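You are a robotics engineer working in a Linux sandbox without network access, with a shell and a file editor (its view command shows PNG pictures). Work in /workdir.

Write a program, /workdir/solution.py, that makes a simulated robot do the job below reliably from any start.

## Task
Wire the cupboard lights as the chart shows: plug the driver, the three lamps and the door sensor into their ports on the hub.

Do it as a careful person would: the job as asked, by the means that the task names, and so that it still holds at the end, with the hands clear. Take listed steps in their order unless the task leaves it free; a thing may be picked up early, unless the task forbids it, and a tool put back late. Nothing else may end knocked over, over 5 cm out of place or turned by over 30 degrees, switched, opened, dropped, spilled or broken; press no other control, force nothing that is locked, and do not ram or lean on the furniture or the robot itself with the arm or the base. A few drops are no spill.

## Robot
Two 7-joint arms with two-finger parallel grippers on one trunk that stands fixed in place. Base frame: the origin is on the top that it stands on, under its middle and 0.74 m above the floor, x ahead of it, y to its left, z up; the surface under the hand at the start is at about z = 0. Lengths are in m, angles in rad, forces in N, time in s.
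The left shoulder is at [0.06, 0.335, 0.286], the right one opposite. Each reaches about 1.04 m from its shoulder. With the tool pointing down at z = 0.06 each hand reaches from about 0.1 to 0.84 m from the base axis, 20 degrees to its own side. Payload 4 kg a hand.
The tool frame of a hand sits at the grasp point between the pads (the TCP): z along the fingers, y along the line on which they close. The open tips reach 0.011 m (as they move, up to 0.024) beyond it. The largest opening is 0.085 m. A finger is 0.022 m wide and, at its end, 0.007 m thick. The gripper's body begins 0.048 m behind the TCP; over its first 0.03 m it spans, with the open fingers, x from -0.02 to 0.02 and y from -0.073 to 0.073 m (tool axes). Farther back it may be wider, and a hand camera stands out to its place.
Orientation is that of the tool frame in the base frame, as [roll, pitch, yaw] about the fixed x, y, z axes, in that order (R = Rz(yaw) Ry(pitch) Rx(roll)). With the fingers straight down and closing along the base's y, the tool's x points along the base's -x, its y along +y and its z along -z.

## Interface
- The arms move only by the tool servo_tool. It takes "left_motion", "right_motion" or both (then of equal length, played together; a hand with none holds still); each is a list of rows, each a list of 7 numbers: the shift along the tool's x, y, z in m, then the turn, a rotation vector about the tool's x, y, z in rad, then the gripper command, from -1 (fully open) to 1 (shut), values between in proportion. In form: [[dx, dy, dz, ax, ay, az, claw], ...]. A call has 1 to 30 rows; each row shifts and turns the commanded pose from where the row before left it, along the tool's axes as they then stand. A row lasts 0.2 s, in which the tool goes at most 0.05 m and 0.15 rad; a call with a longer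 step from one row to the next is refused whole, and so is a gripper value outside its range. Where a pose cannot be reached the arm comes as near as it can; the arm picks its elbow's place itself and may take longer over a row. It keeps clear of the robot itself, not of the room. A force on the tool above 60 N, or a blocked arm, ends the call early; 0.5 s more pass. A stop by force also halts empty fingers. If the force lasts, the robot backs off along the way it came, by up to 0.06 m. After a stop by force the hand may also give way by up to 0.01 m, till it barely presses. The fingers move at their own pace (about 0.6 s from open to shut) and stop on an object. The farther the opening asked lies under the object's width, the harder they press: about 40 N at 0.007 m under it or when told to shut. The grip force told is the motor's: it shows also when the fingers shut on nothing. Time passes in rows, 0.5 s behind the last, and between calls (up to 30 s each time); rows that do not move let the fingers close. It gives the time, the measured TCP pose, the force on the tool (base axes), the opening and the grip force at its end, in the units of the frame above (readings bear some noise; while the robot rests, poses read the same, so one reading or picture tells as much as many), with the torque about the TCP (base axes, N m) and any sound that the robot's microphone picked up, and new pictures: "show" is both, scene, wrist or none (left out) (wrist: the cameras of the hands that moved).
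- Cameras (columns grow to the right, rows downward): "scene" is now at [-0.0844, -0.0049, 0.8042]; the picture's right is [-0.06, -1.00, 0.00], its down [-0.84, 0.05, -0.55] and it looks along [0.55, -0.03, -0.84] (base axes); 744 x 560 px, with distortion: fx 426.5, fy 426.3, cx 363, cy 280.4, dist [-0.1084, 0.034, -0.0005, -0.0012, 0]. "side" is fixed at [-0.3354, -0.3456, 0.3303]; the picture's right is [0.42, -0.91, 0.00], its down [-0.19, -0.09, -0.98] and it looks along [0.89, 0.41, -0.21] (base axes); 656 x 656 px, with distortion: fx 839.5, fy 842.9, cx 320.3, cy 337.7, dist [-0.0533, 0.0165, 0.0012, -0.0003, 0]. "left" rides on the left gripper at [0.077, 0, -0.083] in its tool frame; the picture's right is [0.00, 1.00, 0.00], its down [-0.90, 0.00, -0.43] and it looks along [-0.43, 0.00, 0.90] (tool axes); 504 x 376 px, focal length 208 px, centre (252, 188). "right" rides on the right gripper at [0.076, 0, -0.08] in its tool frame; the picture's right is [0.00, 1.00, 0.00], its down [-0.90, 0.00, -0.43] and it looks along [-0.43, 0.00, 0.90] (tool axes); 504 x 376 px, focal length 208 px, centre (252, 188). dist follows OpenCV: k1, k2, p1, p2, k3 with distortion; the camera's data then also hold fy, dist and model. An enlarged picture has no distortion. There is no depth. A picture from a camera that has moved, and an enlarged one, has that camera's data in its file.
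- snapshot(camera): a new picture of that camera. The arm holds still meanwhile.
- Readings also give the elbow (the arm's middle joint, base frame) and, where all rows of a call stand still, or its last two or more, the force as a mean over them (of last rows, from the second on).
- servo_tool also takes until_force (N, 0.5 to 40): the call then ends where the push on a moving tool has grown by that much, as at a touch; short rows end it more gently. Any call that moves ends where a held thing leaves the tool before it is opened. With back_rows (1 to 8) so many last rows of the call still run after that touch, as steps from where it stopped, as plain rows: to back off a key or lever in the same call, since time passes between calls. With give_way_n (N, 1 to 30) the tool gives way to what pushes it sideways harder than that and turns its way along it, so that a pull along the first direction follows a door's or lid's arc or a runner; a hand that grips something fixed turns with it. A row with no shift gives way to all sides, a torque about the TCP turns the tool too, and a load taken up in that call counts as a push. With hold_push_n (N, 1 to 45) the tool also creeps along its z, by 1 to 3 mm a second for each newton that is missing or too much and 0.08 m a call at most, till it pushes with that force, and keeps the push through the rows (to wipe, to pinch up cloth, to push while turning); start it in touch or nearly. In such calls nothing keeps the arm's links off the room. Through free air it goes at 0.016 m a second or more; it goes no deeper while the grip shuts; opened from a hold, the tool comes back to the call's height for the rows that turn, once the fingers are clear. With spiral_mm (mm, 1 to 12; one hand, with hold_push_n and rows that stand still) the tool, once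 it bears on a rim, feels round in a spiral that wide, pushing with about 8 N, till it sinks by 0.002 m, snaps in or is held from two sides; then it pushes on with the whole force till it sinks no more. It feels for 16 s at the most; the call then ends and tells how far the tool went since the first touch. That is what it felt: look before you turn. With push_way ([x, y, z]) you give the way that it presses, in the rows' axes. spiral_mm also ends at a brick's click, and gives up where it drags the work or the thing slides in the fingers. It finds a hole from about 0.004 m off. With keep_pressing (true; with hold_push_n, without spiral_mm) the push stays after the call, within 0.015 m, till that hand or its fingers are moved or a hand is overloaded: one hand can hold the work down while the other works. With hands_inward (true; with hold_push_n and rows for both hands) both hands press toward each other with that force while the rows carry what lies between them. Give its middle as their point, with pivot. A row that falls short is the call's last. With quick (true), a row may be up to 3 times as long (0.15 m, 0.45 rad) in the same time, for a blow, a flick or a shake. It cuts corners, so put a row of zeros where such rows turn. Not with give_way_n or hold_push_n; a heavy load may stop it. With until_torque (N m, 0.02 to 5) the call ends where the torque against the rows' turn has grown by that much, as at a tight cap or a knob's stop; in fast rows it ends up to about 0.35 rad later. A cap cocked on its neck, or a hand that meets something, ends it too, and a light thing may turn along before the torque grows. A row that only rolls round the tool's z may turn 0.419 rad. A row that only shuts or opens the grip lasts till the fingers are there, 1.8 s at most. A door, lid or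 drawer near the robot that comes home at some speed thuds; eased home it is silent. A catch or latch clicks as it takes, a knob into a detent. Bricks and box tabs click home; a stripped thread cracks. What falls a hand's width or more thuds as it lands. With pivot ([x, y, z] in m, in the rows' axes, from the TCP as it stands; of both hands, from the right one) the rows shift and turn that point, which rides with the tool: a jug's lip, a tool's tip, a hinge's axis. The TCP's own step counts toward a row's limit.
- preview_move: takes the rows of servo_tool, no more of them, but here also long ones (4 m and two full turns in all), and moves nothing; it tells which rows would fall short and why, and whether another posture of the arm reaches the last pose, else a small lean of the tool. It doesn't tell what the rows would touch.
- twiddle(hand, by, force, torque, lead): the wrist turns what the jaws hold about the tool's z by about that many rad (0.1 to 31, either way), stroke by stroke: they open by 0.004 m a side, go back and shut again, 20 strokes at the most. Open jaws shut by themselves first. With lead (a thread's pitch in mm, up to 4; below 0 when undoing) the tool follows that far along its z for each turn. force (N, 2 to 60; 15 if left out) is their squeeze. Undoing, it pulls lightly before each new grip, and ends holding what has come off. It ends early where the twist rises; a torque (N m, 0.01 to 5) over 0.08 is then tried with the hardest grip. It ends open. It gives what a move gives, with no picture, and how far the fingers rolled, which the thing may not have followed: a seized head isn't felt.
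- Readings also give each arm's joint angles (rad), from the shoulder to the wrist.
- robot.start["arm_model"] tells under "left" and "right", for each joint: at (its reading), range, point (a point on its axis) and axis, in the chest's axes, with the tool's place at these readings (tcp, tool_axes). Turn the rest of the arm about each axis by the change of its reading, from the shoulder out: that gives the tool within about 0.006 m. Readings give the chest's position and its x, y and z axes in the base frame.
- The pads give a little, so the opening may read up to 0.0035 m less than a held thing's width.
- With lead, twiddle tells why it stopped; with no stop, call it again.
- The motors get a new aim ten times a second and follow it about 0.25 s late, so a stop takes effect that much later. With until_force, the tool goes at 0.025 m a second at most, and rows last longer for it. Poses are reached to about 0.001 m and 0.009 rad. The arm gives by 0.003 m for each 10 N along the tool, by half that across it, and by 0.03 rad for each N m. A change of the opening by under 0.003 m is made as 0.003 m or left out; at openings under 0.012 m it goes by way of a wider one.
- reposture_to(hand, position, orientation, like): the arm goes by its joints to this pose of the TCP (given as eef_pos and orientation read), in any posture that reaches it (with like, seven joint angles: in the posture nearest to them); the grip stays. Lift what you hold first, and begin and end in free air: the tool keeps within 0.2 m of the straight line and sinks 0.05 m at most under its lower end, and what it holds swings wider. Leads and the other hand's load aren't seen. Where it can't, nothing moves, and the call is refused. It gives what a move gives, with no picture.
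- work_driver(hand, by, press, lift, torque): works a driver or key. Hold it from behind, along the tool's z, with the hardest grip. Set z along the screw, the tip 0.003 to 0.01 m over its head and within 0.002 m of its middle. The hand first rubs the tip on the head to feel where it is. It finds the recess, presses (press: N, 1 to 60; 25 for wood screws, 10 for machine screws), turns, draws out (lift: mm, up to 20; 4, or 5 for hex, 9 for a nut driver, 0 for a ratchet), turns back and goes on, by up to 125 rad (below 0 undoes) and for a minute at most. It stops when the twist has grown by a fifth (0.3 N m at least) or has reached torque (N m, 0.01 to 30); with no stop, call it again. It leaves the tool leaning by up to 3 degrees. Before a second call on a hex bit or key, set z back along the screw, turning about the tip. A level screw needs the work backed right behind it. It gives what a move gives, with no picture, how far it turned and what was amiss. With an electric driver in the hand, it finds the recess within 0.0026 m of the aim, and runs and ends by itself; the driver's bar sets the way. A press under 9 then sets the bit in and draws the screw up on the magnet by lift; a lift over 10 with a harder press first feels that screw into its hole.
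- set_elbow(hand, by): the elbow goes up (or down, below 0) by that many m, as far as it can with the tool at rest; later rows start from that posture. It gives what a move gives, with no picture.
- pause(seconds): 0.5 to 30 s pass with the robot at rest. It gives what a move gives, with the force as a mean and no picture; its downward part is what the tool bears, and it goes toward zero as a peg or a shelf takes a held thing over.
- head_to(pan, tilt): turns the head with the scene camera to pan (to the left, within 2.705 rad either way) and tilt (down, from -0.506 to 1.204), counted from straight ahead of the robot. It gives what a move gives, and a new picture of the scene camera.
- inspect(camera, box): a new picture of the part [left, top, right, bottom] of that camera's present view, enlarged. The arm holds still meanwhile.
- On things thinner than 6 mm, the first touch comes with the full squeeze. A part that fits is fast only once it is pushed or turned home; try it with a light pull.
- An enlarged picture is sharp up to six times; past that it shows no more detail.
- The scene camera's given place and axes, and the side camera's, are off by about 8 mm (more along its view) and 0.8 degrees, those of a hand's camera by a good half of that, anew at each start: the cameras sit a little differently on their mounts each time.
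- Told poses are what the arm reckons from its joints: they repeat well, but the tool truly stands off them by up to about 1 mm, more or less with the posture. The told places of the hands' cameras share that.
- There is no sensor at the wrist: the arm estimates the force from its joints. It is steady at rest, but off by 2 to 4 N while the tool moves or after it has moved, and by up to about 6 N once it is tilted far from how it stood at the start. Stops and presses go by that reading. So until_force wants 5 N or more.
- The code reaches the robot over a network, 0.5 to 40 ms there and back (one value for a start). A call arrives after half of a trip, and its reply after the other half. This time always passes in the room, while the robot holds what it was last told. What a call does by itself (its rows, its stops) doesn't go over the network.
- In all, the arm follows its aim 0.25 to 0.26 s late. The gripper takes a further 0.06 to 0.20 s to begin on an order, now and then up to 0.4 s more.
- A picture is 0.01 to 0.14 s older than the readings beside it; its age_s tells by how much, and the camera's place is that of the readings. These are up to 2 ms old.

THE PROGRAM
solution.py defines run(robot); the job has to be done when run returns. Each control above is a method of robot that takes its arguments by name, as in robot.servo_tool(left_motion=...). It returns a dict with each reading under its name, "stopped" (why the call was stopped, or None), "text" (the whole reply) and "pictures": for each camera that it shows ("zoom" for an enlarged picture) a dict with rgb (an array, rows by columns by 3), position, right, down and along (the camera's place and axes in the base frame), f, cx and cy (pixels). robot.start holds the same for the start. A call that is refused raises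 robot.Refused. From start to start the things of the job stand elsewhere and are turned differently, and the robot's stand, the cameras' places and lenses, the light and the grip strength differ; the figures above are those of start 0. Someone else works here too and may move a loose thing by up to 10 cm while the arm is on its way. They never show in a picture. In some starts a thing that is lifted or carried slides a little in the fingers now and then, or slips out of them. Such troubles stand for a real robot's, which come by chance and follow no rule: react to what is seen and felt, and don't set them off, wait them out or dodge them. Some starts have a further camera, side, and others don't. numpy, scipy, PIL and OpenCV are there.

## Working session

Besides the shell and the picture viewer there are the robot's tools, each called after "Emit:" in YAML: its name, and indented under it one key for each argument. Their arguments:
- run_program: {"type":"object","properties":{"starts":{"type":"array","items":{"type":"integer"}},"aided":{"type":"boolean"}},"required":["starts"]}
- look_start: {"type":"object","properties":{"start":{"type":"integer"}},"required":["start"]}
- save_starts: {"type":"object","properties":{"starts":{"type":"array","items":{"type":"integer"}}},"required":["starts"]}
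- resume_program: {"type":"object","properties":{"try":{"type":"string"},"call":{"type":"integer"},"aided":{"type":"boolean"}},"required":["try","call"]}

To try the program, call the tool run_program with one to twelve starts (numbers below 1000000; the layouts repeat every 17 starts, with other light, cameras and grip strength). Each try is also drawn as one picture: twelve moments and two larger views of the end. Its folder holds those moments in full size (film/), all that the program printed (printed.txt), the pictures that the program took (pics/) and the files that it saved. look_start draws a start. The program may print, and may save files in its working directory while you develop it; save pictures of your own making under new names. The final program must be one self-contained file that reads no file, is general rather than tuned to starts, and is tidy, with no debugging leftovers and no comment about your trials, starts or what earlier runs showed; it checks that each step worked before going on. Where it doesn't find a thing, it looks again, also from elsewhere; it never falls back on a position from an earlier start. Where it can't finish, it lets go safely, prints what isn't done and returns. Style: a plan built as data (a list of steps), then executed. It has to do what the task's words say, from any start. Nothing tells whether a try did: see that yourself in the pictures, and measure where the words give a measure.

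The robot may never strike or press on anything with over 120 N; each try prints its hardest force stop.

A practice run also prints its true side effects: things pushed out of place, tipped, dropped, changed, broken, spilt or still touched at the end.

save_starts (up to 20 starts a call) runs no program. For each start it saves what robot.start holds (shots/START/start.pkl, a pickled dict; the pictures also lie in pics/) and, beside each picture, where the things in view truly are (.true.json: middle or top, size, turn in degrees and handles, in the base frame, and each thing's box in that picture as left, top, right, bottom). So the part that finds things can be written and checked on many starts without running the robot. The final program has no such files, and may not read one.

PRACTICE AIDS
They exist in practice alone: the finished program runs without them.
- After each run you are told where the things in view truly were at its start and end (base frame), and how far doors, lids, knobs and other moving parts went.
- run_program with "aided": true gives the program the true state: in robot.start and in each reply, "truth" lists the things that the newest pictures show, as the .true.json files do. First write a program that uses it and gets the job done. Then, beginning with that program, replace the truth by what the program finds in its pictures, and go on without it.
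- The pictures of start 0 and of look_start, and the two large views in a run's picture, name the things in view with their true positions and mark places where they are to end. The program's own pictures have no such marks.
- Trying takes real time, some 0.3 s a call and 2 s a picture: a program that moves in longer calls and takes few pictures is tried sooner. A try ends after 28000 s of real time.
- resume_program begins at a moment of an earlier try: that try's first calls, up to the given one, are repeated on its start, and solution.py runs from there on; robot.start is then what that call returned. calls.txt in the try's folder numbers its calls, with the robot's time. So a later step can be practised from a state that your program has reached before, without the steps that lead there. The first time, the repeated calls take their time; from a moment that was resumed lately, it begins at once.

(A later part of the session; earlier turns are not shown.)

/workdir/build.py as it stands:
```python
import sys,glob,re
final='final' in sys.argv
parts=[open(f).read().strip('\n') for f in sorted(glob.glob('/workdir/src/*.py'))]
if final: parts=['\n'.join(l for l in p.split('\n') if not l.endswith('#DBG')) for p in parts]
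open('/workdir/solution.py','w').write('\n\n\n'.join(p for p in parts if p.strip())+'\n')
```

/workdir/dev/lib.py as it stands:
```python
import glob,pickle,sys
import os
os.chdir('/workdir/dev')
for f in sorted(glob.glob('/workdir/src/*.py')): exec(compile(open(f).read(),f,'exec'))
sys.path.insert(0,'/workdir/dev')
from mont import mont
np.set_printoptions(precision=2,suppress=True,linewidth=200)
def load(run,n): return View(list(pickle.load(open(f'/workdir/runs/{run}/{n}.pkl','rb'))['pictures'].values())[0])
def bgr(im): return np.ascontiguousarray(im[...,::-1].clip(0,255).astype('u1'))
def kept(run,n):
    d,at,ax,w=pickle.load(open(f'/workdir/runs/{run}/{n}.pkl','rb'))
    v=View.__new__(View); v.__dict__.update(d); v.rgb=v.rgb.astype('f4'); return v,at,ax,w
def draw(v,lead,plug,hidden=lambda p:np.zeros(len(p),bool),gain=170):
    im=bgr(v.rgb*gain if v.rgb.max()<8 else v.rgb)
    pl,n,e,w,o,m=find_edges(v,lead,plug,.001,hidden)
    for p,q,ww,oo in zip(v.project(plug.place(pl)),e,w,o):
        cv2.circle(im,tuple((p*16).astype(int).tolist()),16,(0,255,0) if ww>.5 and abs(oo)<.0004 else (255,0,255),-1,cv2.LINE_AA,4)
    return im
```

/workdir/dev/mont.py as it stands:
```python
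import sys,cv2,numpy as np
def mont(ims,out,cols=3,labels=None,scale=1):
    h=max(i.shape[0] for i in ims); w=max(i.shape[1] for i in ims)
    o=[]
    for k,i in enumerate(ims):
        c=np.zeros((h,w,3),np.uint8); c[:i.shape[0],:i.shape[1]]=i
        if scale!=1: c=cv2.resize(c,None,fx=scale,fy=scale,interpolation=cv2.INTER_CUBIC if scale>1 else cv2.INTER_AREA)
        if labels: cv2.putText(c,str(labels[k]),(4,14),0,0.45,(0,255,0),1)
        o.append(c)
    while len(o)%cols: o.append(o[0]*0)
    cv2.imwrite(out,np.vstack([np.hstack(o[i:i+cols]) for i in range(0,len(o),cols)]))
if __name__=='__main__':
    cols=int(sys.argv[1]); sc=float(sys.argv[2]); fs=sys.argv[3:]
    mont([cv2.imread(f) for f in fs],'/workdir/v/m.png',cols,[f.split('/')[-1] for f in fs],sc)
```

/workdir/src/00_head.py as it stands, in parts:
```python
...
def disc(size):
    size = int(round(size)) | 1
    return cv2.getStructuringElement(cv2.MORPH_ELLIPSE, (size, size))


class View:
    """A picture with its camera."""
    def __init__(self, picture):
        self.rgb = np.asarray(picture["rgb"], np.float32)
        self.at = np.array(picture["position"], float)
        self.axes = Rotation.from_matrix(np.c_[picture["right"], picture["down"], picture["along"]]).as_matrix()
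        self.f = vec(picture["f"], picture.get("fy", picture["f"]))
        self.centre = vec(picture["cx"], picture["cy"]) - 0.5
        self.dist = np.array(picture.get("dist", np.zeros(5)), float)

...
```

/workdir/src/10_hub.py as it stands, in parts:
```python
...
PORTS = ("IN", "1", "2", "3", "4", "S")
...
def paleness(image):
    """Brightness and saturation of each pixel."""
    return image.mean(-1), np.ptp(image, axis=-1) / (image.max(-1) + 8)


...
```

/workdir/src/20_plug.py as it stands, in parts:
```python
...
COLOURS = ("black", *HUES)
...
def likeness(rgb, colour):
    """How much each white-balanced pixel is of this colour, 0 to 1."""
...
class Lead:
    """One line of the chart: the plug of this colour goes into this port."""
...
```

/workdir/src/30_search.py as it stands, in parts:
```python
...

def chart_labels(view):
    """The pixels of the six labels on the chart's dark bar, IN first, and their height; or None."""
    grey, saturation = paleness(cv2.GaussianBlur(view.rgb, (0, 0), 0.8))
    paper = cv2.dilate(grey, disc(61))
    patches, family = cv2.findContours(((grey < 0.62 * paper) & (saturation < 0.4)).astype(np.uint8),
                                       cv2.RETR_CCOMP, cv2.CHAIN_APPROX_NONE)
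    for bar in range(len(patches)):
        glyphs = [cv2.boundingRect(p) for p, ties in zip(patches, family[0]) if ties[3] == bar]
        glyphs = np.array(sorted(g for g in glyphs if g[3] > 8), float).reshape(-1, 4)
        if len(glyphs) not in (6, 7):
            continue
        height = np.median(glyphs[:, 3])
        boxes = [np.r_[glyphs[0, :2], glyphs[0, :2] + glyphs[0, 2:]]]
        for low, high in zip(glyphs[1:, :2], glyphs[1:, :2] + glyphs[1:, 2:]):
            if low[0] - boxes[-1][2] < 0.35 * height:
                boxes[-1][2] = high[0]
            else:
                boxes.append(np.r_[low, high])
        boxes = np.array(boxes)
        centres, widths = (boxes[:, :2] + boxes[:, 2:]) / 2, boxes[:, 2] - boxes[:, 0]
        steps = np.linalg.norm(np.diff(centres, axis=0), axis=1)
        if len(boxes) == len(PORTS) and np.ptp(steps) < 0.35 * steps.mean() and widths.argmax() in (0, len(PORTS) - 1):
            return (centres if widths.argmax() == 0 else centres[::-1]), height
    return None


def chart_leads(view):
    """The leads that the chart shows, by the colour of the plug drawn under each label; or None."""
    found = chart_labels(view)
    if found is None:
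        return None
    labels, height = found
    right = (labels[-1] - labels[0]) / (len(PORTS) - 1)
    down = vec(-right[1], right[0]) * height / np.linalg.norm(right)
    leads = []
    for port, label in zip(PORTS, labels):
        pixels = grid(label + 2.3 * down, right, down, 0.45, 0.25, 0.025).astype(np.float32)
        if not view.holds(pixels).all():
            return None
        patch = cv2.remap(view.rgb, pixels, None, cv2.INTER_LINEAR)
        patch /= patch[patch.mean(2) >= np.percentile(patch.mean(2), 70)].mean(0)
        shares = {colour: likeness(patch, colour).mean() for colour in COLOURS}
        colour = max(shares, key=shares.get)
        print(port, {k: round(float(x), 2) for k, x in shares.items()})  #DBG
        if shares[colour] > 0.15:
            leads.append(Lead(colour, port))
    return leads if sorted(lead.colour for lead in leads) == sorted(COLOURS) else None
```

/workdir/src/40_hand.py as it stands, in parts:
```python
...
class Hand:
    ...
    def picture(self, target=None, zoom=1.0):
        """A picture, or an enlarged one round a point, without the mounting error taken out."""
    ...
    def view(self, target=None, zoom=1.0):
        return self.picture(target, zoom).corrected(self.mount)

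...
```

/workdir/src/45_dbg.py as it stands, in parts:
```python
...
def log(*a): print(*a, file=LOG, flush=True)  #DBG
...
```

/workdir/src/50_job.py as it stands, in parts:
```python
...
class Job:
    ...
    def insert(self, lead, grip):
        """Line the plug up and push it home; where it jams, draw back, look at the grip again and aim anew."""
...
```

View /workdir/runs/007_start0/film.png

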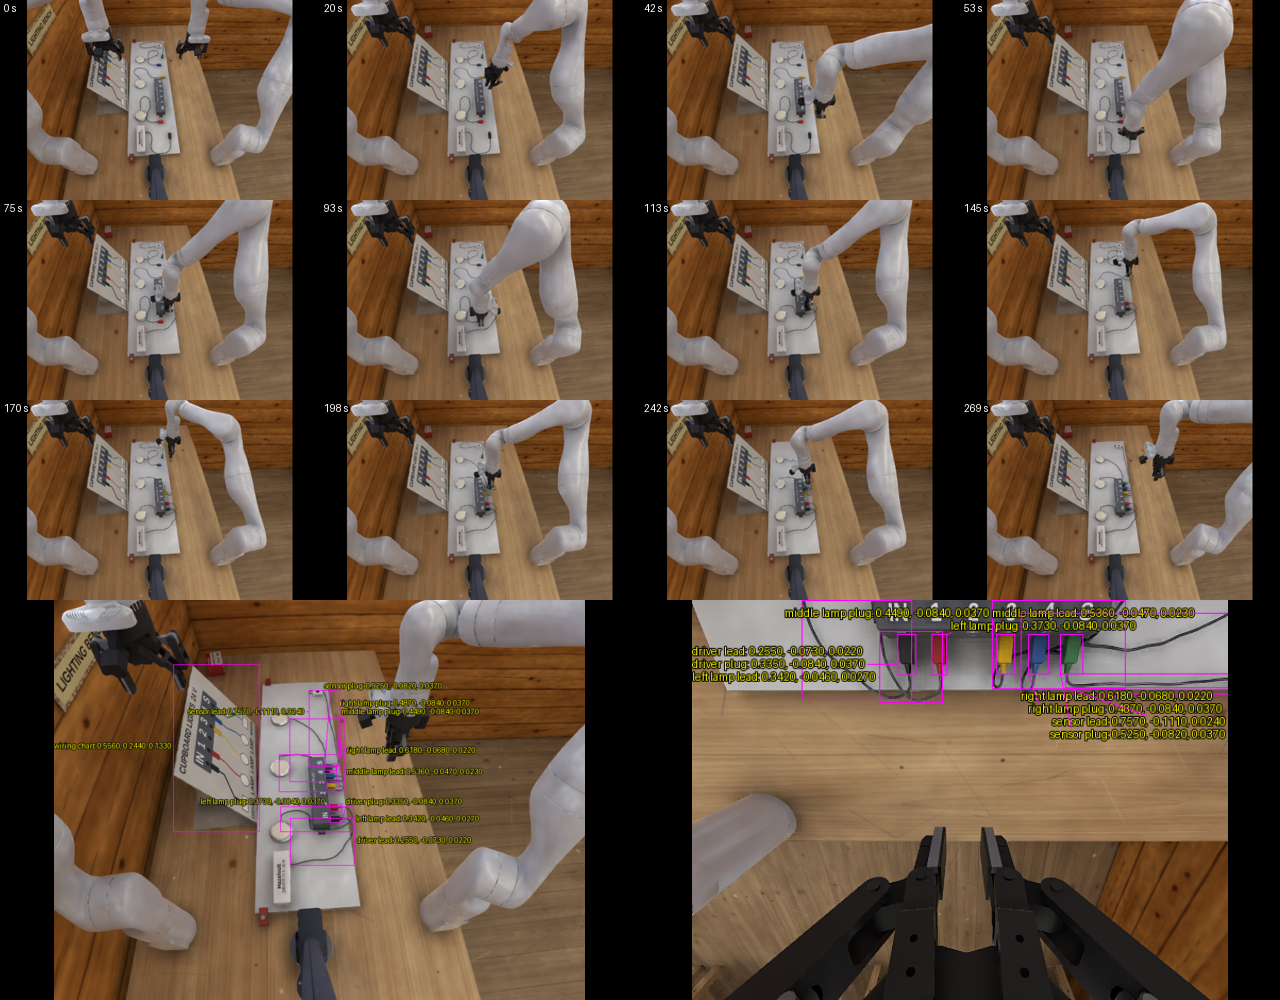

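```bash
cd /workdir; sed -i 's/        print(port, {k: round/        log(port, {k: round/' src/30_search.py; python build.py; cat > dev/sum.py <<'E'
import sys,glob,re
for d in sorted(glob.glob(f'/workdir/runs/{sys.argv[1]}_*')):
    L=open(d+'/log.txt').read().split('\n')
    print('##',d.split('/')[-1],L[0][4:])
    for l in L:
        if l.startswith(('TROUBLE','STOPPED')): print('   ',l[:170])
        if l.startswith('=====') and not l.endswith(' 1'): print('   ',l)
        m=re.match(r'grip \[(.*?)\] \[(.*?)\] m=\S+ seen \[(.*?)\] \[(.*?)\] m=(\S+)',l)
        if m:
            a,b,c,e=[[float(x) for x in g.split()] for g in m.groups()[:4]]
            if max(abs(x-y) for x,y in zip(a,c))>1.7 or abs(b[1]-e[1])>3 or float(m.group(5))<.8: print('   ',l)
    print('    cands',sum(l.startswith('cand') for l in L),'hovers',sum(l.startswith('hover') for l in L),'grips',sum(l.startswith('grip') for l in L),'snaps',sum(l.endswith('snap') for l in L),
      'minmatch', min([float(x) for l in L if l.startswith(('ident','home')) for x in re.findall(r'm=(\S+)',l)]or[0]))
E
```

```text
(no output)
```

Emit:
run_program:
  starts: [103,104,105,106,107,108,109,110]

```text
start 103: the program ran to its end; ended at 276 s after 224 calls; force stops 0; side effects: none; picture: runs/008_start103/film.png
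truly, at the start (base frame, m): driver lead middle [0.148, -0.034, 0.02]; driver plug middle [0.208, -0.101, 0.025], turned -86.0 degrees; left lamp lead middle [0.355, 0.021, 0.02]; left lamp plug middle [0.251, -0.073, 0.025], turned 177.0 degrees; middle lamp lead middle [0.649, 0.059, 0.02]; middle lamp plug middle [0.621, -0.075, 0.025], turned 176.0 degrees; right lamp lead middle [0.77, -0.017, 0.02]; right lamp plug middle [0.658, -0.057, 0.025], turned 179.0 degrees; sensor lead middle [0.925, -0.035, 0.02]; sensor plug middle [0.778, -0.084, 0.025], turned 86.0 degrees; wiring chart middle [0.47, 0.27, 0.133], turned -9.0 degrees
truly, at the end (base frame, m): driver lead middle [0.253, -0.073, 0.022]; driver plug middle [0.335, -0.084, 0.037], turned 0.0 degrees; left lamp lead middle [0.342, -0.044, 0.027]; left lamp plug middle [0.373, -0.084, 0.037], turned -1.0 degrees; middle lamp lead middle [0.535, -0.048, 0.022]; middle lamp plug middle [0.449, -0.084, 0.037], turned 0.0 degrees; right lamp lead middle [0.621, -0.068, 0.022]; right lamp plug middle [0.487, -0.084, 0.037], turned -1.0 degrees; sensor lead middle [0.755, -0.113, 0.023]; sensor plug middle [0.525, -0.082, 0.037], turned 1.0 degrees; wiring chart middle [0.47, 0.27, 0.133], turned -9.0 degrees
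read the chart: the chart cannot be read
The chart shows: the black plug (port IN), the red plug (port 1), the yellow plug (port 3), the blue plug (port 4), the green plug (port S)
All five plugs are in their ports.

start 104: the program ran to its end; ended at 267 s after 197 calls; force stops 0; side effects: none; picture: runs/008_start104/film.png
truly, at the start (base frame, m): driver lead middle [0.131, -0.007, 0.02]; driver plug middle [0.166, -0.06, 0.025], turned -82.0 degrees; left lamp lead middle [0.352, 0.025, 0.02]; left lamp plug middle [0.258, -0.063, 0.025], turned -171.0 degrees; middle lamp lead middle [0.645, 0.067, 0.02]; middle lamp plug middle [0.621, -0.06, 0.025], turned -175.0 degrees; right lamp lead middle [0.791, -0.019, 0.02]; right lamp plug middle [0.691, -0.063, 0.025], turned 175.0 degrees; sensor lead middle [0.903, -0.052, 0.02]; sensor plug middle [0.728, -0.119, 0.025], turned 86.0 degrees; wiring chart middle [0.489, 0.293, 0.133], turned -6.0 degrees
truly, at the end (base frame, m): driver lead middle [0.256, -0.073, 0.023]; driver plug middle [0.335, -0.084, 0.037], turned 0.0 degrees; left lamp lead middle [0.342, -0.043, 0.027]; left lamp plug middle [0.373, -0.084, 0.037], turned -1.0 degrees; middle lamp lead middle [0.534, -0.048, 0.023]; middle lamp plug middle [0.449, -0.084, 0.037], turned 0.0 degrees; right lamp lead middle [0.618, -0.068, 0.022]; right lamp plug middle [0.487, -0.084, 0.037], turned 0.0 degrees; sensor lead middle [0.756, -0.112, 0.024]; sensor plug middle [0.525, -0.082, 0.037], turned 0.0 degrees; wiring chart middle [0.489, 0.293, 0.133], turned -6.0 degrees
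The chart shows: the black plug (port IN), the red plug (port 1), the yellow plug (port 3), the blue plug (port 4), the green plug (port S)
All five plugs are in their ports.

start 105: the program ran to its end; ended at 268 s after 208 calls; force stops 0; side effects: none; picture: runs/008_start105/film.png
truly, at the start (base frame, m): driver lead middle [0.138, -0.017, 0.02]; driver plug middle [0.188, -0.072, 0.025], turned -83.0 degrees; left lamp lead middle [0.348, 0.027, 0.02]; left lamp plug middle [0.24, -0.052, 0.025], turned 177.0 degrees; middle lamp lead middle [0.643, 0.05, 0.02]; middle lamp plug middle [0.616, -0.083, 0.025], turned -172.0 degrees; right lamp lead middle [0.783, -0.022, 0.02]; right lamp plug middle [0.668, -0.068, 0.025], turned 171.0 degrees; sensor lead middle [0.906, -0.046, 0.02]; sensor plug middle [0.741, -0.117, 0.025], turned 78.0 degrees; wiring chart middle [0.547, 0.283, 0.133], turned -2.0 degrees
truly, at the end (base frame, m): driver lead middle [0.255, -0.073, 0.022]; driver plug middle [0.335, -0.084, 0.037], turned 0.0 degrees; left lamp lead middle [0.341, -0.044, 0.026]; left lamp plug middle [0.373, -0.084, 0.037], turned 0.0 degrees; middle lamp lead middle [0.534, -0.048, 0.023]; middle lamp plug middle [0.449, -0.084, 0.037], turned 0.0 degrees; right lamp lead middle [0.619, -0.068, 0.022]; right lamp plug middle [0.487, -0.084, 0.037], turned 0.0 degrees; sensor lead middle [0.756, -0.113, 0.023]; sensor plug middle [0.525, -0.082, 0.037], turned 0.0 degrees; wiring chart middle [0.547, 0.283, 0.133], turned -2.0 degrees
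The chart shows: the black plug (port IN), the red plug (port 1), the yellow plug (port 3), the blue plug (port 4), the green plug (port S)
All five plugs are in their ports.

start 106: the program ran to its end; ended at 266 s after 209 calls; force stops 0; side effects: none; picture: runs/008_start106/film.png
truly, at the start (base frame, m): driver lead middle [0.139, -0.016, 0.02]; driver plug middle [0.19, -0.072, 0.025], turned -86.0 degrees; left lamp lead middle [0.358, 0.026, 0.02]; left lamp plug middle [0.256, -0.061, 0.025], turned 178.0 degrees; middle lamp lead middle [0.645, 0.059, 0.02]; middle lamp plug middle [0.614, -0.071, 0.025], turned 180.0 degrees; right lamp lead middle [0.789, -0.023, 0.02]; right lamp plug middle [0.688, -0.076, 0.025], turned 178.0 degrees; sensor lead middle [0.91, -0.037, 0.02]; sensor plug middle [0.748, -0.083, 0.025], turned 77.0 degrees; wiring chart middle [0.453, 0.268, 0.133], turned 4.0 degrees
truly, at the end (base frame, m): driver lead middle [0.255, -0.073, 0.022]; driver plug middle [0.335, -0.084, 0.037], turned 0.0 degrees; left lamp lead middle [0.342, -0.044, 0.027]; left lamp plug middle [0.373, -0.084, 0.037], turned 0.0 degrees; middle lamp lead middle [0.534, -0.048, 0.023]; middle lamp plug middle [0.449, -0.084, 0.037], turned 0.0 degrees; right lamp lead middle [0.622, -0.066, 0.021]; right lamp plug middle [0.487, -0.084, 0.036], turned 0.0 degrees; sensor lead middle [0.756, -0.113, 0.023]; sensor plug middle [0.525, -0.082, 0.037], turned 1.0 degrees; wiring chart middle [0.453, 0.268, 0.133], turned 4.0 degrees
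The chart shows: the black plug (port IN), the red plug (port 1), the yellow plug (port 3), the blue plug (port 4), the green plug (port S)
All five plugs are in their ports.

start 107: the program ran to its end; ended at 256 s after 195 calls; force stops 0; side effects: none; picture: runs/008_start107/film.png
truly, at the start (base frame, m): driver lead middle [0.146, -0.021, 0.02]; driver plug middle [0.206, -0.07, 0.025], turned -80.0 degrees; left lamp lead middle [0.355, 0.022, 0.02]; left lamp plug middle [0.255, -0.07, 0.025], turned -180.0 degrees; middle lamp lead middle [0.639, 0.049, 0.02]; middle lamp plug middle [0.594, -0.079, 0.025], turned 179.0 degrees; right lamp lead middle [0.79, -0.021, 0.02]; right lamp plug middle [0.683, -0.068, 0.025], turned 170.0 degrees; sensor lead middle [0.914, -0.033, 0.02]; sensor plug middle [0.758, -0.065, 0.025], turned 85.0 degrees; wiring chart middle [0.556, 0.289, 0.133], turned -2.0 degrees
truly, at the end (base frame, m): driver lead middle [0.254, -0.073, 0.022]; driver plug middle [0.335, -0.084, 0.037], turned 0.0 degrees; left lamp lead middle [0.342, -0.044, 0.026]; left lamp plug middle [0.373, -0.084, 0.037], turned 0.0 degrees; middle lamp lead middle [0.535, -0.047, 0.023]; middle lamp plug middle [0.449, -0.084, 0.037], turned 0.0 degrees; right lamp lead middle [0.624, -0.065, 0.022]; right lamp plug middle [0.487, -0.084, 0.037], turned 0.0 degrees; sensor lead middle [0.755, -0.113, 0.023]; sensor plug middle [0.525, -0.082, 0.037], turned 1.0 degrees; wiring chart middle [0.556, 0.289, 0.133], turned -2.0 degrees
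The chart shows: the black plug (port IN), the red plug (port 1), the yellow plug (port 3), the blue plug (port 4), the green plug (port S)
All five plugs are in their ports.

start 108: the program ran to its end; ended at 260 s after 196 calls; force stops 0; side effects: none; picture: runs/008_start108/film.png
truly, at the start (base frame, m): driver lead middle [0.138, -0.027, 0.02]; driver plug middle [0.184, -0.093, 0.025], turned -87.0 degrees; left lamp lead middle [0.352, 0.029, 0.02]; left lamp plug middle [0.246, -0.05, 0.025], turned 178.0 degrees; middle lamp lead middle [0.65, 0.064, 0.02]; middle lamp plug middle [0.638, -0.072, 0.025], turned -174.0 degrees; right lamp lead middle [0.787, -0.023, 0.02]; right lamp plug middle [0.681, -0.074, 0.025], turned 178.0 degrees; sensor lead middle [0.904, -0.048, 0.02]; sensor plug middle [0.732, -0.111, 0.025], turned 84.0 degrees; wiring chart middle [0.447, 0.259, 0.133], turned -7.0 degrees
truly, at the end (base frame, m): driver lead middle [0.255, -0.074, 0.022]; driver plug middle [0.335, -0.084, 0.037], turned 0.0 degrees; left lamp lead middle [0.342, -0.044, 0.027]; left lamp plug middle [0.373, -0.084, 0.037], turned 0.0 degrees; middle lamp lead middle [0.534, -0.048, 0.023]; middle lamp plug middle [0.449, -0.084, 0.037], turned 0.0 degrees; right lamp lead middle [0.619, -0.068, 0.022]; right lamp plug middle [0.487, -0.084, 0.037], turned 0.0 degrees; sensor lead middle [0.756, -0.112, 0.024]; sensor plug middle [0.525, -0.082, 0.037], turned 0.0 degrees; wiring chart middle [0.447, 0.259, 0.133], turned -7.0 degrees
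The chart shows: the black plug (port IN), the red plug (port 1), the yellow plug (port 3), the blue plug (port 4), the green plug (port S)
All five plugs are in their ports.

start 109: the program ran to its end; ended at 285 s after 219 calls; force stops 0; side effects: none; picture: runs/008_start109/film.png
truly, at the start (base frame, m): driver lead middle [0.142, -0.006, 0.02]; driver plug middle [0.198, -0.063, 0.025], turned -93.0 degrees; left lamp lead middle [0.361, 0.02, 0.02]; left lamp plug middle [0.262, -0.08, 0.025], turned 175.0 degrees; middle lamp lead middle [0.638, 0.043, 0.02]; middle lamp plug middle [0.596, -0.092, 0.025], turned 180.0 degrees; right lamp lead middle [0.766, -0.028, 0.02]; right lamp plug middle [0.641, -0.078, 0.025], turned 171.0 degrees; sensor lead middle [0.91, -0.038, 0.02]; sensor plug middle [0.748, -0.085, 0.025], turned 76.0 degrees; wiring chart middle [0.505, 0.252, 0.133], turned -1.0 degrees
truly, at the end (base frame, m): driver lead middle [0.254, -0.073, 0.022]; driver plug middle [0.335, -0.084, 0.037], turned 0.0 degrees; left lamp lead middle [0.341, -0.045, 0.027]; left lamp plug middle [0.373, -0.084, 0.037], turned 0.0 degrees; middle lamp lead middle [0.536, -0.047, 0.023]; middle lamp plug middle [0.449, -0.084, 0.037], turned 0.0 degrees; right lamp lead middle [0.622, -0.067, 0.022]; right lamp plug middle [0.487, -0.084, 0.037], turned 0.0 degrees; sensor lead middle [0.756, -0.113, 0.024]; sensor plug middle [0.525, -0.082, 0.037], turned 1.0 degrees; wiring chart middle [0.505, 0.252, 0.133], turned -1.0 degrees
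The chart shows: the black plug (port IN), the red plug (port 1), the yellow plug (port 3), the blue plug (port 4), the green plug (port S)
wire port S: it has to be gripped anew
All five plugs are in their ports.

start 110: the program ran to its end; ended at 263 s after 196 calls; force stops 0; side effects: none; picture: runs/008_start110/film.png
truly, at the start (base frame, m): driver lead middle [0.14, -0.015, 0.02]; driver plug middle [0.193, -0.074, 0.025], turned -90.0 degrees; left lamp lead middle [0.362, 0.03, 0.02]; left lamp plug middle [0.276, -0.054, 0.025], turned -174.0 degrees; middle lamp lead middle [0.648, 0.071, 0.02]; middle lamp plug middle [0.617, -0.056, 0.025], turned 174.0 degrees; right lamp lead middle [0.799, -0.023, 0.02]; right lamp plug middle [0.704, -0.08, 0.025], turned 173.0 degrees; sensor lead middle [0.917, -0.036, 0.02]; sensor plug middle [0.763, -0.075, 0.025], turned 76.0 degrees; wiring chart middle [0.517, 0.26, 0.133], turned -5.0 degrees
truly, at the end (base frame, m): driver lead middle [0.255, -0.073, 0.022]; driver plug middle [0.335, -0.085, 0.037], turned 0.0 degrees; left lamp lead middle [0.342, -0.045, 0.027]; left lamp plug middle [0.373, -0.084, 0.037], turned -1.0 degrees; middle lamp lead middle [0.535, -0.048, 0.023]; middle lamp plug middle [0.449, -0.084, 0.037], turned 0.0 degrees; right lamp lead middle [0.622, -0.066, 0.022]; right lamp plug middle [0.487, -0.084, 0.037], turned 0.0 degrees; sensor lead middle [0.756, -0.113, 0.023]; sensor plug middle [0.525, -0.082, 0.037], turned 1.0 degrees; wiring chart middle [0.517, 0.26, 0.133], turned -5.0 degrees
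The chart shows: the black plug (port IN), the red plug (port 1), the yellow plug (port 3), the blue plug (port 4), the green plug (port S)
All five plugs are in their ports.
```

```bash
cd /workdir; python dev/sum.py 008; ls runs/008_start103/k*chart*; python - <<'E'
import sys; sys.path.insert(0,'/workdir/dev')
import subprocess
open('/workdir/dev/lib.py','a').write('''
def kv(f):
    d,*more=pickle.load(open(f,'rb')); v=View.__new__(View); v.__dict__.update(d); v.rgb=v.rgb.astype('f4'); return v,more
def kfs(pat): return sorted(glob.glob('/workdir/runs/'+pat+'.pkl'))
''')
from lib import *
fs=kfs('008_start103/k*chart')[:12]
mont([bgr(kv(f)[0].rgb*170) for f in fs],'/workdir/v/m.png',4,[f[-14:] for f in fs],.8)
E
```

```text
## 008_start103 [5, 5, 6, 6, 6, 4, 6] [430.  -75.1  36.6] -0.15 [-2.9 -1.7  5.4  2.8 -3.4  0.5] 0.22
    TROUBLE read the chart the chart cannot be read
    grip [ 18.2   0.  -20.5] [0. 0. 0.] m=0.00 seen [ 18.7  -0.2 -23.3] [-0.2 -4.1  0. ] m=1.00
    cands 5 hovers 5 grips 5 snaps 5 minmatch 0.97
## 008_start104 [6, 6, 6, 6, 6, 4, 6] [430.1 -75.4  36.8] -0.1 [ 1.5  5.1 -5.3  0.3  0.4  5.2] 0.22
    cands 5 hovers 5 grips 5 snaps 5 minmatch 0.98
## 008_start105 [6, 6, 6, 6, 6, 5, 6] [430.8 -75.4  36.6] -0.24 [-2.6  3.9 -6.5 -0.7 -1.6 -0. ] 0.15
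    cands 5 hovers 5 grips 5 snaps 5 minmatch 0.97
## 008_start106 [6, 6, 6, 6, 6, 5, 6] [430.8 -75.3  36.7] -0.74 [ 2.3  2.2 -2.7  6.8  5.7  3.5] 0.32
    grip [ 18.5   0.  -19.9] [0. 0. 0.] m=0.00 seen [ 18.7  -0.9 -22. ] [-0.5 -1.9  0. ] m=1.00
    grip [ 18.6   0.  -20.2] [0. 0. 0.] m=0.00 seen [ 19.9  -0.9 -21.6] [-0.5 -6.4  0.6] m=0.94
    cands 5 hovers 5 grips 5 snaps 5 minmatch 1.0
## 008_start107 [6, 6, 6, 6, 6, 4, 6] [429.6 -75.5  36.2] -0.1 [ 2.9 -0.4  6.9  0.1  4.3 -0.7] 0.17
    grip [ 17.8   0.  -18.7] [ 0.  -9.2  0. ] m=0.00 seen [ 17.4  -0.2 -17.1] [ -0.  -13.4  -0.1] m=1.00
    cands 5 hovers 5 grips 5 snaps 5 minmatch 0.97
## 008_start108 [5, 5, 6, 6, 6, 4, 6] [430.2 -75.6  36.4] -0.3 [-2.2  2.1  9.6  3.9  1.5 -4.7] 0.17
    grip [ 17.5   0.  -19.3] [ 0.  -1.7  0. ] m=0.00 seen [ 18.1  -0.1 -21.3] [ 0.2 -2.8 -0.2] m=0.99
    cands 5 hovers 5 grips 5 snaps 5 minmatch 0.98
## 008_start109 [6, 6, 6, 6, 6, 4, 6] [430.2 -75.3  36.8] -0.04 [ 5.6  2.1  4.  -4.2 -0.6  1.2] 0.08
    grip [ 18.4   0.  -19.1] [ 0. -5.  0.] m=0.00 seen [ 18.9  -0.1 -19.8] [ -0.1 -17.4  -0. ] m=1.00
    STOPPED stopped in row 2 (right hand): the force on the tool changed by as much as was asked; the commanded pose now lies on the row's line, as far along as the tool got
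    TROUBLE wire port S it has to be gripped anew
    ===== the green plug (port S) 2
    cands 6 hovers 6 grips 6 snaps 5 minmatch 0.0
## 008_start110 [6, 6, 6, 6, 6, 5, 6] [430.2 -75.1  36.3] -0.47 [ 4.8  1.4  8.4  9.4 -0.5  6.6] 0.15
    cands 5 hovers 5 grips 5 snaps 5 minmatch 0.92
runs/008_start103/k001_chart.pkl
runs/008_start103/k002_chart.pkl
runs/008_start103/k003_chart.pkl
runs/008_start103/k004_chart.pkl
runs/008_start103/k005_chart.pkl
runs/008_start103/k006_chart.pkl
runs/008_start103/k007_chart.pkl
runs/008_start103/k008_chart.pkl
runs/008_start103/k009_chart.pkl
runs/008_start103/k010_chart.pkl
runs/008_start103/k011_chart.pkl
runs/008_start103/k012_chart.pkl
runs/008_start103/k013_chart.pkl
runs/008_start103/k014_chart.pkl
runs/008_start103/k015_chart.pkl
runs/008_start103/k016_chart.pkl
runs/008_start103/k017_chart.pkl
runs/008_start103/k018_chart.pkl
runs/008_start103/k019_chart.pkl
```

View /workdir/v/m.png

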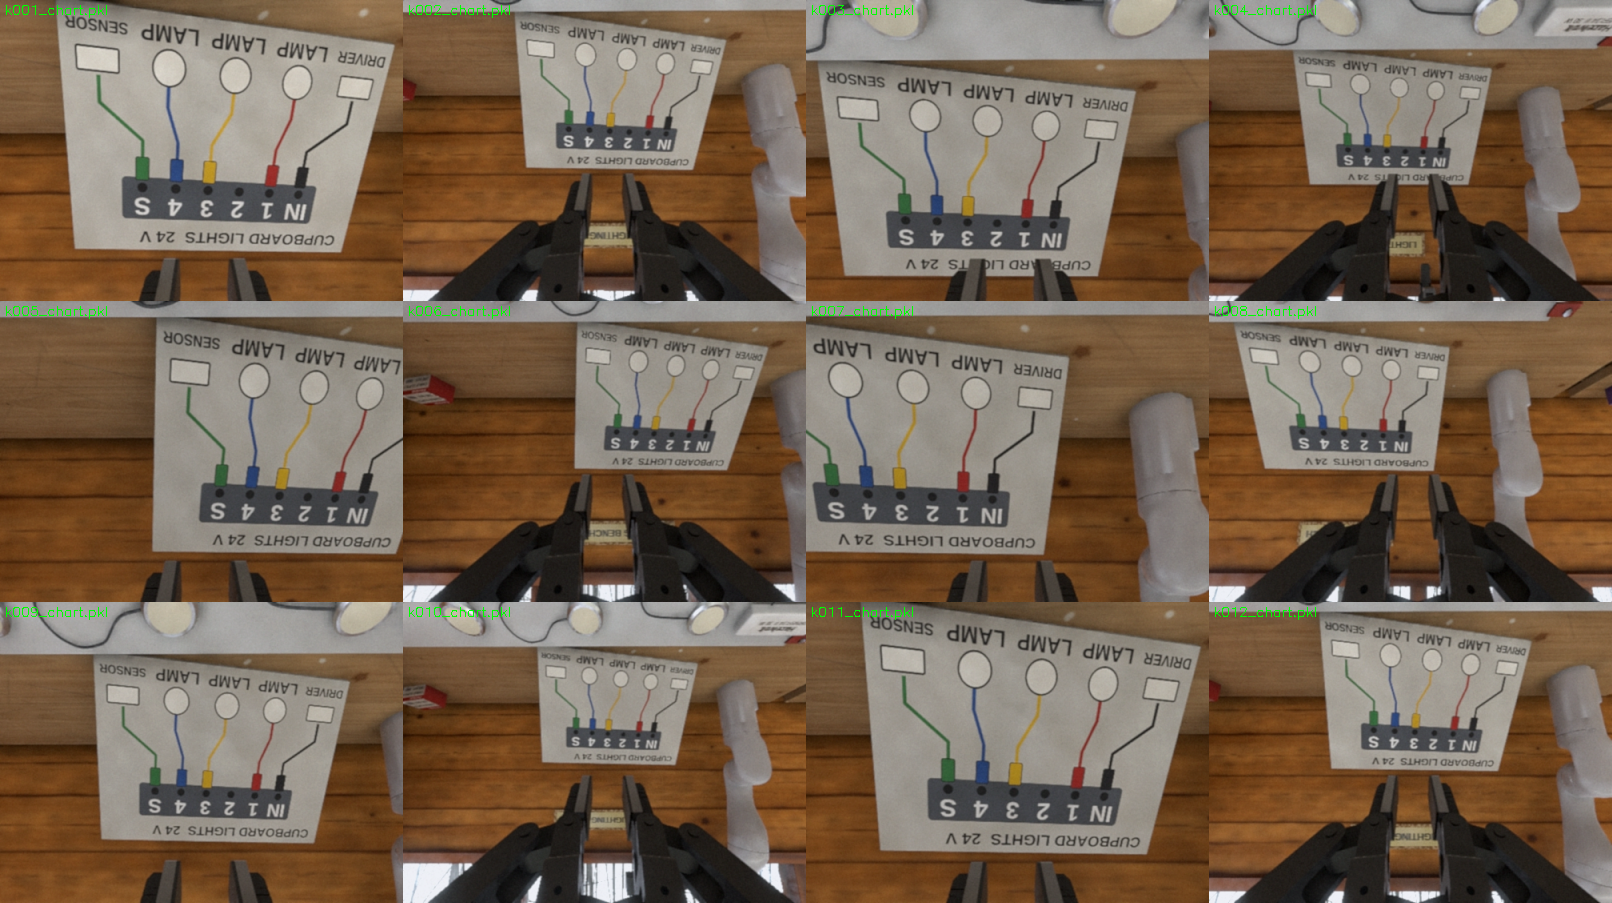

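```bash
cd /workdir; head -30 runs/008_start103/log.txt | cut -c1-150; cat > dev/t3.py <<'E'
from lib import *
def log(*a): print(*a)
import lib; lib.log=log
ims=[]
for f in kfs('008_start103/k*chart')[:6]:
    v,_=kv(f); print(f[-14:],chart_labels(v))
    grey, saturation = paleness(cv2.GaussianBlur(v.rgb, (0, 0), 0.8))
    paper = cv2.dilate(grey, disc(61))
    ims.append(cv2.cvtColor((((grey < 0.62 * paper) & (saturation < 0.4))*255).astype('u1'),cv2.COLOR_GRAY2BGR))
mont(ims,'/workdir/v/m.png',3)
E
python dev/t3.py
```

```text
hub [5, 5, 6, 6, 6, 4, 6] [430.  -75.1  36.6] -0.15 [-2.9 -1.7  5.4  2.8 -3.4  0.5] 0.22
white [182.  180.2 175.7]
IN {'black': 0.1, 'red': 0.0, 'yellow': 0.0, 'green': 0.0, 'blue': 0.0}
1 {'black': 0.0, 'red': 0.11, 'yellow': 0.0, 'green': 0.0, 'blue': 0.0}
2 {'black': 0.0, 'red': 0.0, 'yellow': 0.0, 'green': 0.0, 'blue': 0.0}
3 {'black': 0.0, 'red': 0.0, 'yellow': 0.18, 'green': 0.0, 'blue': 0.0}
4 {'black': 0.0, 'red': 0.0, 'yellow': 0.0, 'green': 0.0, 'blue': 0.25}
S {'black': 0.0, 'red': 0.0, 'yellow': 0.0, 'green': 0.3, 'blue': 0.0}
IN {'black': 0.09, 'red': 0.0, 'yellow': 0.0, 'green': 0.0, 'blue': 0.0}
1 {'black': 0.0, 'red': 0.08, 'yellow': 0.0, 'green': 0.0, 'blue': 0.0}
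2 {'black': 0.0, 'red': 0.0, 'yellow': 0.0, 'green': 0.0, 'blue': 0.0}
3 {'black': 0.0, 'red': 0.0, 'yellow': 0.17, 'green': 0.0, 'blue': 0.0}
4 {'black': 0.0, 'red': 0.0, 'yellow': 0.0, 'green': 0.0, 'blue': 0.23}
S {'black': 0.0, 'red': 0.0, 'yellow': 0.0, 'green': 0.25, 'blue': 0.0}
IN {'black': 0.1, 'red': 0.0, 'yellow': 0.0, 'green': 0.0, 'blue': 0.0}
1 {'black': 0.0, 'red': 0.15, 'yellow': 0.0, 'green': 0.0, 'blue': 0.0}
2 {'black': 0.0, 'red': 0.0, 'yellow': 0.0, 'green': 0.0, 'blue': 0.0}
3 {'black': 0.0, 'red': 0.0, 'yellow': 0.2, 'green': 0.0, 'blue': 0.0}
4 {'black': 0.0, 'red': 0.0, 'yellow': 0.0, 'green': 0.0, 'blue': 0.26}
S {'black': 0.0, 'red': 0.0, 'yellow': 0.0, 'green': 0.32, 'blue': 0.0}
IN {'black': 0.14, 'red': 0.0, 'yellow': 0.0, 'green': 0.0, 'blue': 0.0}
1 {'black': 0.0, 'red': 0.15, 'yellow': 0.0, 'green': 0.0, 'blue': 0.0}
2 {'black': 0.0, 'red': 0.0, 'yellow': 0.0, 'green': 0.0, 'blue': 0.0}
3 {'black': 0.0, 'red': 0.0, 'yellow': 0.19, 'green': 0.0, 'blue': 0.0}
4 {'black': 0.0, 'red': 0.0, 'yellow': 0.0, 'green': 0.0, 'blue': 0.27}
S {'black': 0.0, 'red': 0.0, 'yellow': 0.0, 'green': 0.29, 'blue': 0.0}
TROUBLE read the chart the chart cannot be read
IN {'black': 0.11, 'red': 0.0, 'yellow': 0.0, 'green': 0.0, 'blue': 0.0}
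1 {'black': 0.0, 'red': 0.11, 'yellow': 0.0, 'green': 0.0, 'blue': 0.0}
2 {'black': 0.0, 'red': 0.0, 'yellow': 0.0, 'green': 0.0, 'blue': 0.0}
k001_chart.pkl None
k002_chart.pkl (array([[326.5, 180.5],
       [304.5, 179.5],
       [281.5, 179. ],
       [257.5, 178. ],
       [233. , 177. ],
       [207. , 176.5]]), np.float64(16.0))
k003_chart.pkl None
k004_chart.pkl (array([[287.5, 203. ],
       [267. , 202. ],
       [245. , 201.5],
       [222. , 201.5],
       [198.5, 201. ],
       [174. , 200.5]]), np.float64(14.5))
k005_chart.pkl None
k006_chart.pkl None
```

View /workdir/v/m.png

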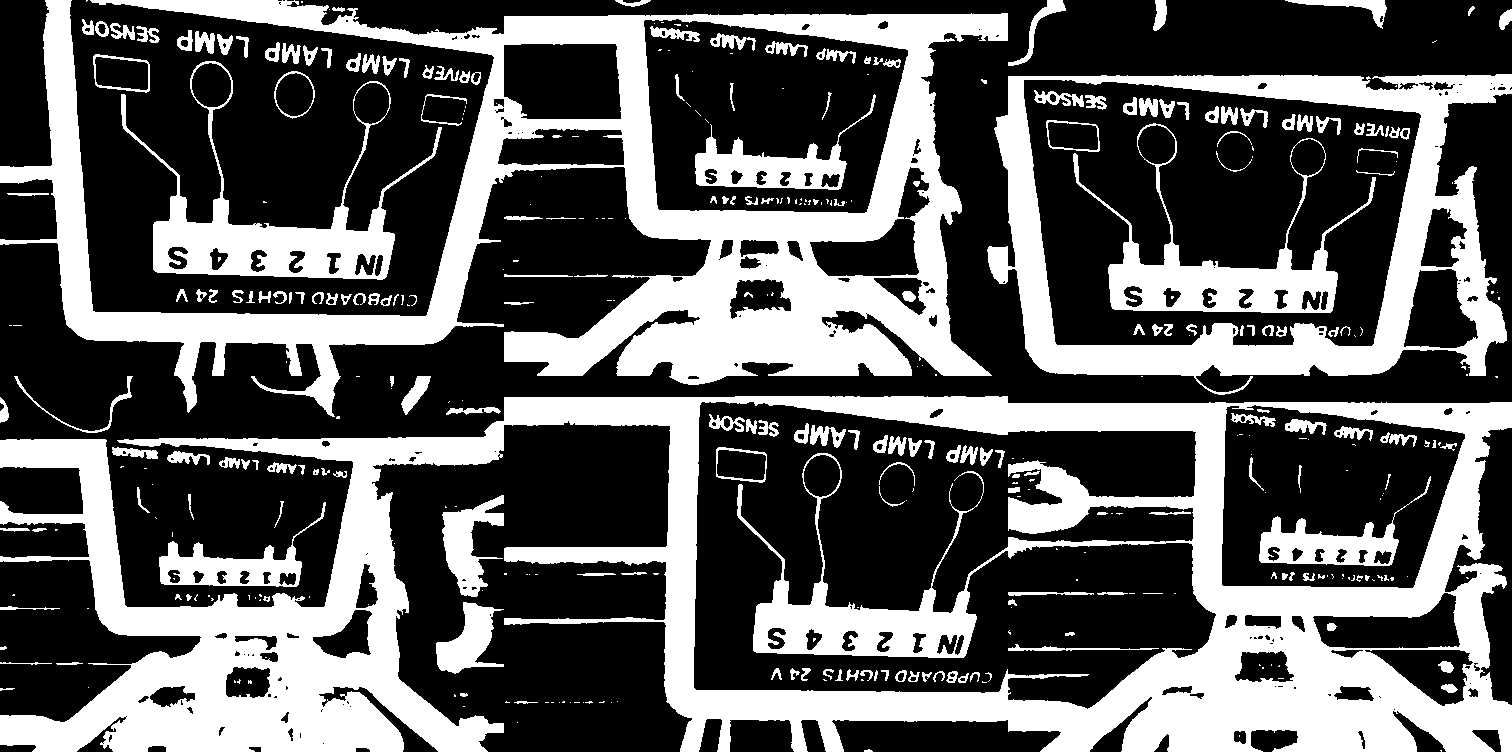

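```bash
cd /workdir; python - <<'E'
s=open('src/30_search.py').read()
a=s.index('def chart_labels')
s=s[:a]+'''def chart_bars(view):
    """Each long dark bar in the picture, straightened, with as much paper under it again; either way up."""
    size = int(0.085 * view.f[0]) | 1
    smooth = cv2.medianBlur(np.clip(160 * view.rgb, 0, 255).astype(np.uint8), size // 2 | 1)
    grey, saturation = paleness(smooth / 160)
    dark = (grey < 0.68 * cv2.dilate(grey, np.ones((3 * size, 3 * size)))) & (saturation < 0.4)
    dark = cv2.morphologyEx(dark.astype(np.uint8), cv2.MORPH_OPEN, np.ones((size, size)))
    for patch in cv2.findContours(dark, cv2.RETR_EXTERNAL, cv2.CHAIN_APPROX_NONE)[0]:
        points = patch[:, 0].astype(np.float32)
        corners = points[(points @ [[-1, 1, 1, -1], [-1, -1, 1, 1]]).argmax(0)]
        if 3 < np.linalg.norm(corners[1] - corners[0]) / np.linalg.norm(corners[3] - corners[0]) < 8:
            for way in (corners, np.roll(corners, 2, axis=0)):
                warp = cv2.getPerspectiveTransform(way, np.float32([(0, 0), (300, 0), (300, 60), (0, 60)]))
                yield cv2.warpPerspective(view.rgb, warp, (300, 120))


def label_columns(bar):
    """Where the six labels stand on a straightened bar, if it shows six with the wide IN first."""
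    ink = bar[8:32, 6:-6].mean(2).max(0)
    inked = (ink > (np.percentile(ink, 10) + np.percentile(ink, 90)) / 2).astype(np.uint8)[None]
    _, _, stats, _ = cv2.connectedComponentsWithStats(cv2.morphologyEx(inked, cv2.MORPH_CLOSE, np.ones((1, 7))))
    lefts, widths = stats[1:, 0] + 6, stats[1:, 2]
    middles = lefts + widths // 2
    if len(middles) == len(PORTS) and np.ptp(np.diff(middles)) < 10 and widths.argmax() == 0:
        return middles
    return []


def chart_leads(view):
    """The leads that the chart shows, by the colour of the plug drawn under each label; or None."""
    for bar in chart_bars(view):
        strip = bar[68:84]
        strip = strip / (np.percentile(strip, 75, axis=(0, 1)) + 0.01)
        leads = []
        for port, column in zip(PORTS, label_columns(bar)):
            shares = {colour: likeness(strip, colour)[:, max(column - 20, 0):column + 20].mean() for colour in COLOURS}
            colour = max(shares, key=shares.get)
            log(port, colour, round(float(shares[colour]), 2))  #DBG
            if shares[colour] > 0.15:
                leads.append(Lead(colour, port))
        if sorted(lead.colour for lead in leads) == sorted(COLOURS):
            return leads
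    return None
'''
open('src/30_search.py','w').write(s)
s=open('src/00_head.py').read()
s=s.replace('np.asarray(picture["rgb"], np.float32)','np.asarray(picture["rgb"], np.float32) / 255')
open('src/00_head.py','w').write(s)
s=open('src/10_hub.py').read()
s=s.replace('(image.max(-1) + 8)','(image.max(-1) + 0.03)')
open('src/10_hub.py','w').write(s)
E
cat > dev/t3.py <<'E'
from lib import *
import lib
L=[]
lib.log=lambda *a: L.append(a)
ims=[];bad=0;n=0;lo=[];hi=[]
for f in kfs('0*/k*chart'):
    v,_=kv(f); L.clear(); r=chart_leads(v); n+=1
    ok=r is not None and [(l.colour,l.port) for l in r]==[('black','IN'),('red','1'),('yellow','3'),('blue','4'),('green','S')]
    if not ok:
        print(f[14:],r,L); bad+=1; ims+= [bgr(v.rgb*170)]+[bgr(b*170) for b in chart_bars(v)][:2]
    else: lo.append(min(x[2] for x in L[-6:] if x[0]!='2')); hi.append(L[-4][2])
print(n,bad,min(lo),max(hi))
if ims: mont(ims[:12],'/workdir/v/m.png',4,None,.7)
E
python dev/t3.py; for d in runs/008*; do echo $d $(head -1 $d/log.txt | sed 's/.*\] \(-\?0\.[0-9]*\) \[.*/\1/') $(grep 'snap$' $d/log.txt | sed 's/ *push //; s/\].*/]/'); echo '     ' $(grep '^home' $d/log.txt | tail -5 | sed 's/home [a-z]* //; s/\].*/]/'); done
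```

```text
007_start0/k001_chart.pkl None []
007_start0/k002_chart.pkl None []
007_start0/k003_chart.pkl None []
007_start0/k004_chart.pkl None []
007_start0/k005_chart.pkl None []
007_start0/k006_chart.pkl None []
008_start103/k001_chart.pkl None []
008_start103/k002_chart.pkl None []
008_start103/k003_chart.pkl None []
008_start103/k004_chart.pkl None []
008_start103/k005_chart.pkl None []
008_start103/k006_chart.pkl None []
008_start103/k007_chart.pkl None []
008_start103/k008_chart.pkl None []
008_start103/k009_chart.pkl None []
008_start103/k010_chart.pkl None []
008_start103/k011_chart.pkl None []
008_start103/k012_chart.pkl None []
008_start103/k013_chart.pkl None []
008_start103/k014_chart.pkl None []
008_start103/k015_chart.pkl None []
008_start103/k016_chart.pkl None []
008_start103/k017_chart.pkl None []
008_start103/k018_chart.pkl None []
008_start103/k019_chart.pkl None []
008_start104/k001_chart.pkl None []
008_start104/k002_chart.pkl None []
008_start105/k001_chart.pkl None []
008_start105/k002_chart.pkl None []
008_start105/k003_chart.pkl None []
008_start105/k004_chart.pkl None []
008_start105/k005_chart.pkl None []
008_start105/k006_chart.pkl None []
008_start105/k007_chart.pkl None []
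008_start105/k008_chart.pkl None []
008_start105/k009_chart.pkl None []
008_start105/k010_chart.pkl None []
008_start106/k001_chart.pkl None []
008_start106/k002_chart.pkl None []
008_start106/k003_chart.pkl None []
008_start106/k004_chart.pkl None []
008_start106/k005_chart.pkl None []
008_start106/k006_chart.pkl None []
008_start106/k007_chart.pkl None []
008_start106/k008_chart.pkl None []
008_start106/k009_chart.pkl None []
008_start106/k010_chart.pkl None []
008_start107/k001_chart.pkl None []
008_start107/k002_chart.pkl None []
008_start108/k001_chart.pkl None []
008_start108/k002_chart.pkl None []
008_start109/k001_chart.pkl None []
008_start109/k002_chart.pkl None []
008_start110/k001_chart.pkl None []
008_start110/k002_chart.pkl None []
runs/008_start103 -0.15 [ 0.1 -0.6 -0.9] [ 0.2 -0.2 -1.1] [0.1 0.1 0. ] [ 0.1 0. -0.4] [ 0.1 0. -0. ]
      [ 0.4 -0. -0.6] [0.4 0.3 0. ] [0.1 0.8 3.7] [0.7 0.9 3.7] [0.9 0.9 3.6]
runs/008_start104 -0.1 [ 0.4 -0.9 -0.9] [-0. -0.2 -0.2] [ 0.2 0.1 -0.8] [ 0.2 0.2 -0.6] [ 0.4 0.3 -0.6]
      [ 0. -0.6 -0.6] [ 0.4 -0.2 0.4] [0.4 0.2 3. ] [0.3 0.4 4.2] [0.9 0.5 3. ]
runs/008_start105 -0.24 [-0.3 -0.2 -0.7] [0. 0.1 0.1] [ 0.2 0.1 -0.2] [ 0.1 0.7 -0.1] [-0. 0.1 -0.2]
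      [ 0.3 -0. -0.1] [0.3 0. 0.3] [0.2 0.6 4.3] [0.3 0.9 3.4] [0.8 0.8 2.5]
runs/008_start106 -0.74 [ 0.2 -1.5 -0.5] [ 0.4 -1. -0.5] [-0.3 0.1 -0. ] [-0.3 -0.5 0.5] [-0.2 1.4 -0.5]
      [ 1.1 -0.9 1. ] [ 1.3 -0.1 2. ] [0.9 0.6 3.7] [1.2 0.9 4.3] [1.3 1.9 3.1]
runs/008_start107 -0.1 [ 0.1 1.5 -0. ] [ 0. -0.1 -0.2] [ 0.3 0.3 -0.4] [ 0.2 0.3 -0.3] [0.4 0.2 0. ]
      [ 0. -0.2 -0.2] [ 0.5 -0. 0.6] [0.3 0.5 2.4] [0.5 0.5 2.5] [0.5 0.7 3.2]
runs/008_start108 -0.3 [-0.3 -0.6 -0.7] [-0.3 -0.7 0. ] [ 0. 0.1 -0.7] [-0.1 0.7 -0.3] [-0.1 0.2 -0.9]
      [ 0.1 -0.2 -0. ] [ 0.2 -0. 0.7] [0.3 0.7 3.7] [0.5 1. 4.3] [0.5 1.1 4.6]
runs/008_start109 -0.04 [ 0.1 -0.6 -0.7] [ 0.1 -0.5 -0.8] [0.2 0.1 0. ] [ 0.1 -0.1 0.2] [ 0. -0.1 0.4]
      [-0. -0.2 -0.6] [-0. -0.1 -0.2] [0. 0.2 3.9] [0.3 0.4 3.5] [0.2 0.1 4.6]
runs/008_start110 -0.47 [-0. -1.8 -0.6] [-0.1 -0.8 -0.1] [-0.1 0. 0.2] [-0.1 0.2 0.4] [ 0.1 0.6 -0.5]
      [ 0.8 -0.8 -0.4] [ 0.7 -0.2 0.3] [0.6 0.8 5. ] [0.8 0.8 2.5] [0.8 1. 4.2]Traceback (most recent call last):
  File "/workdir/dev/t3.py", line 12, in <module>
    print(n,bad,min(lo),max(hi))
                ~~~^^^^
ValueError: min() iterable argument is empty
```

```bash
cd /workdir; cat > dev/t4.py <<'E'
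from lib import *
ims=[]
for f in kfs('008_start10[35]/k00[12]*chart'):
    view,_=kv(f)
    size = int(0.085 * view.f[0]) | 1
    smooth = cv2.medianBlur(np.clip(160 * view.rgb, 0, 255).astype(np.uint8), size // 2 | 1)
    grey, saturation = paleness(smooth / 160)
    dark = (grey < 0.68 * cv2.dilate(grey, np.ones((3 * size, 3 * size)))) & (saturation < 0.4)
    d2 = cv2.morphologyEx(dark.astype(np.uint8), cv2.MORPH_OPEN, np.ones((size, size)))
    ims+=[bgr(smooth),bgr(np.dstack([dark*100+d2*150]*3))]+([bgr(b*170) for b in chart_bars(view)]+[bgr(smooth*0)]*2)[:2]
mont(ims,'/workdir/v/m.png',4,None,.6)
E
python dev/t4.py
```

```text
(no output)
```

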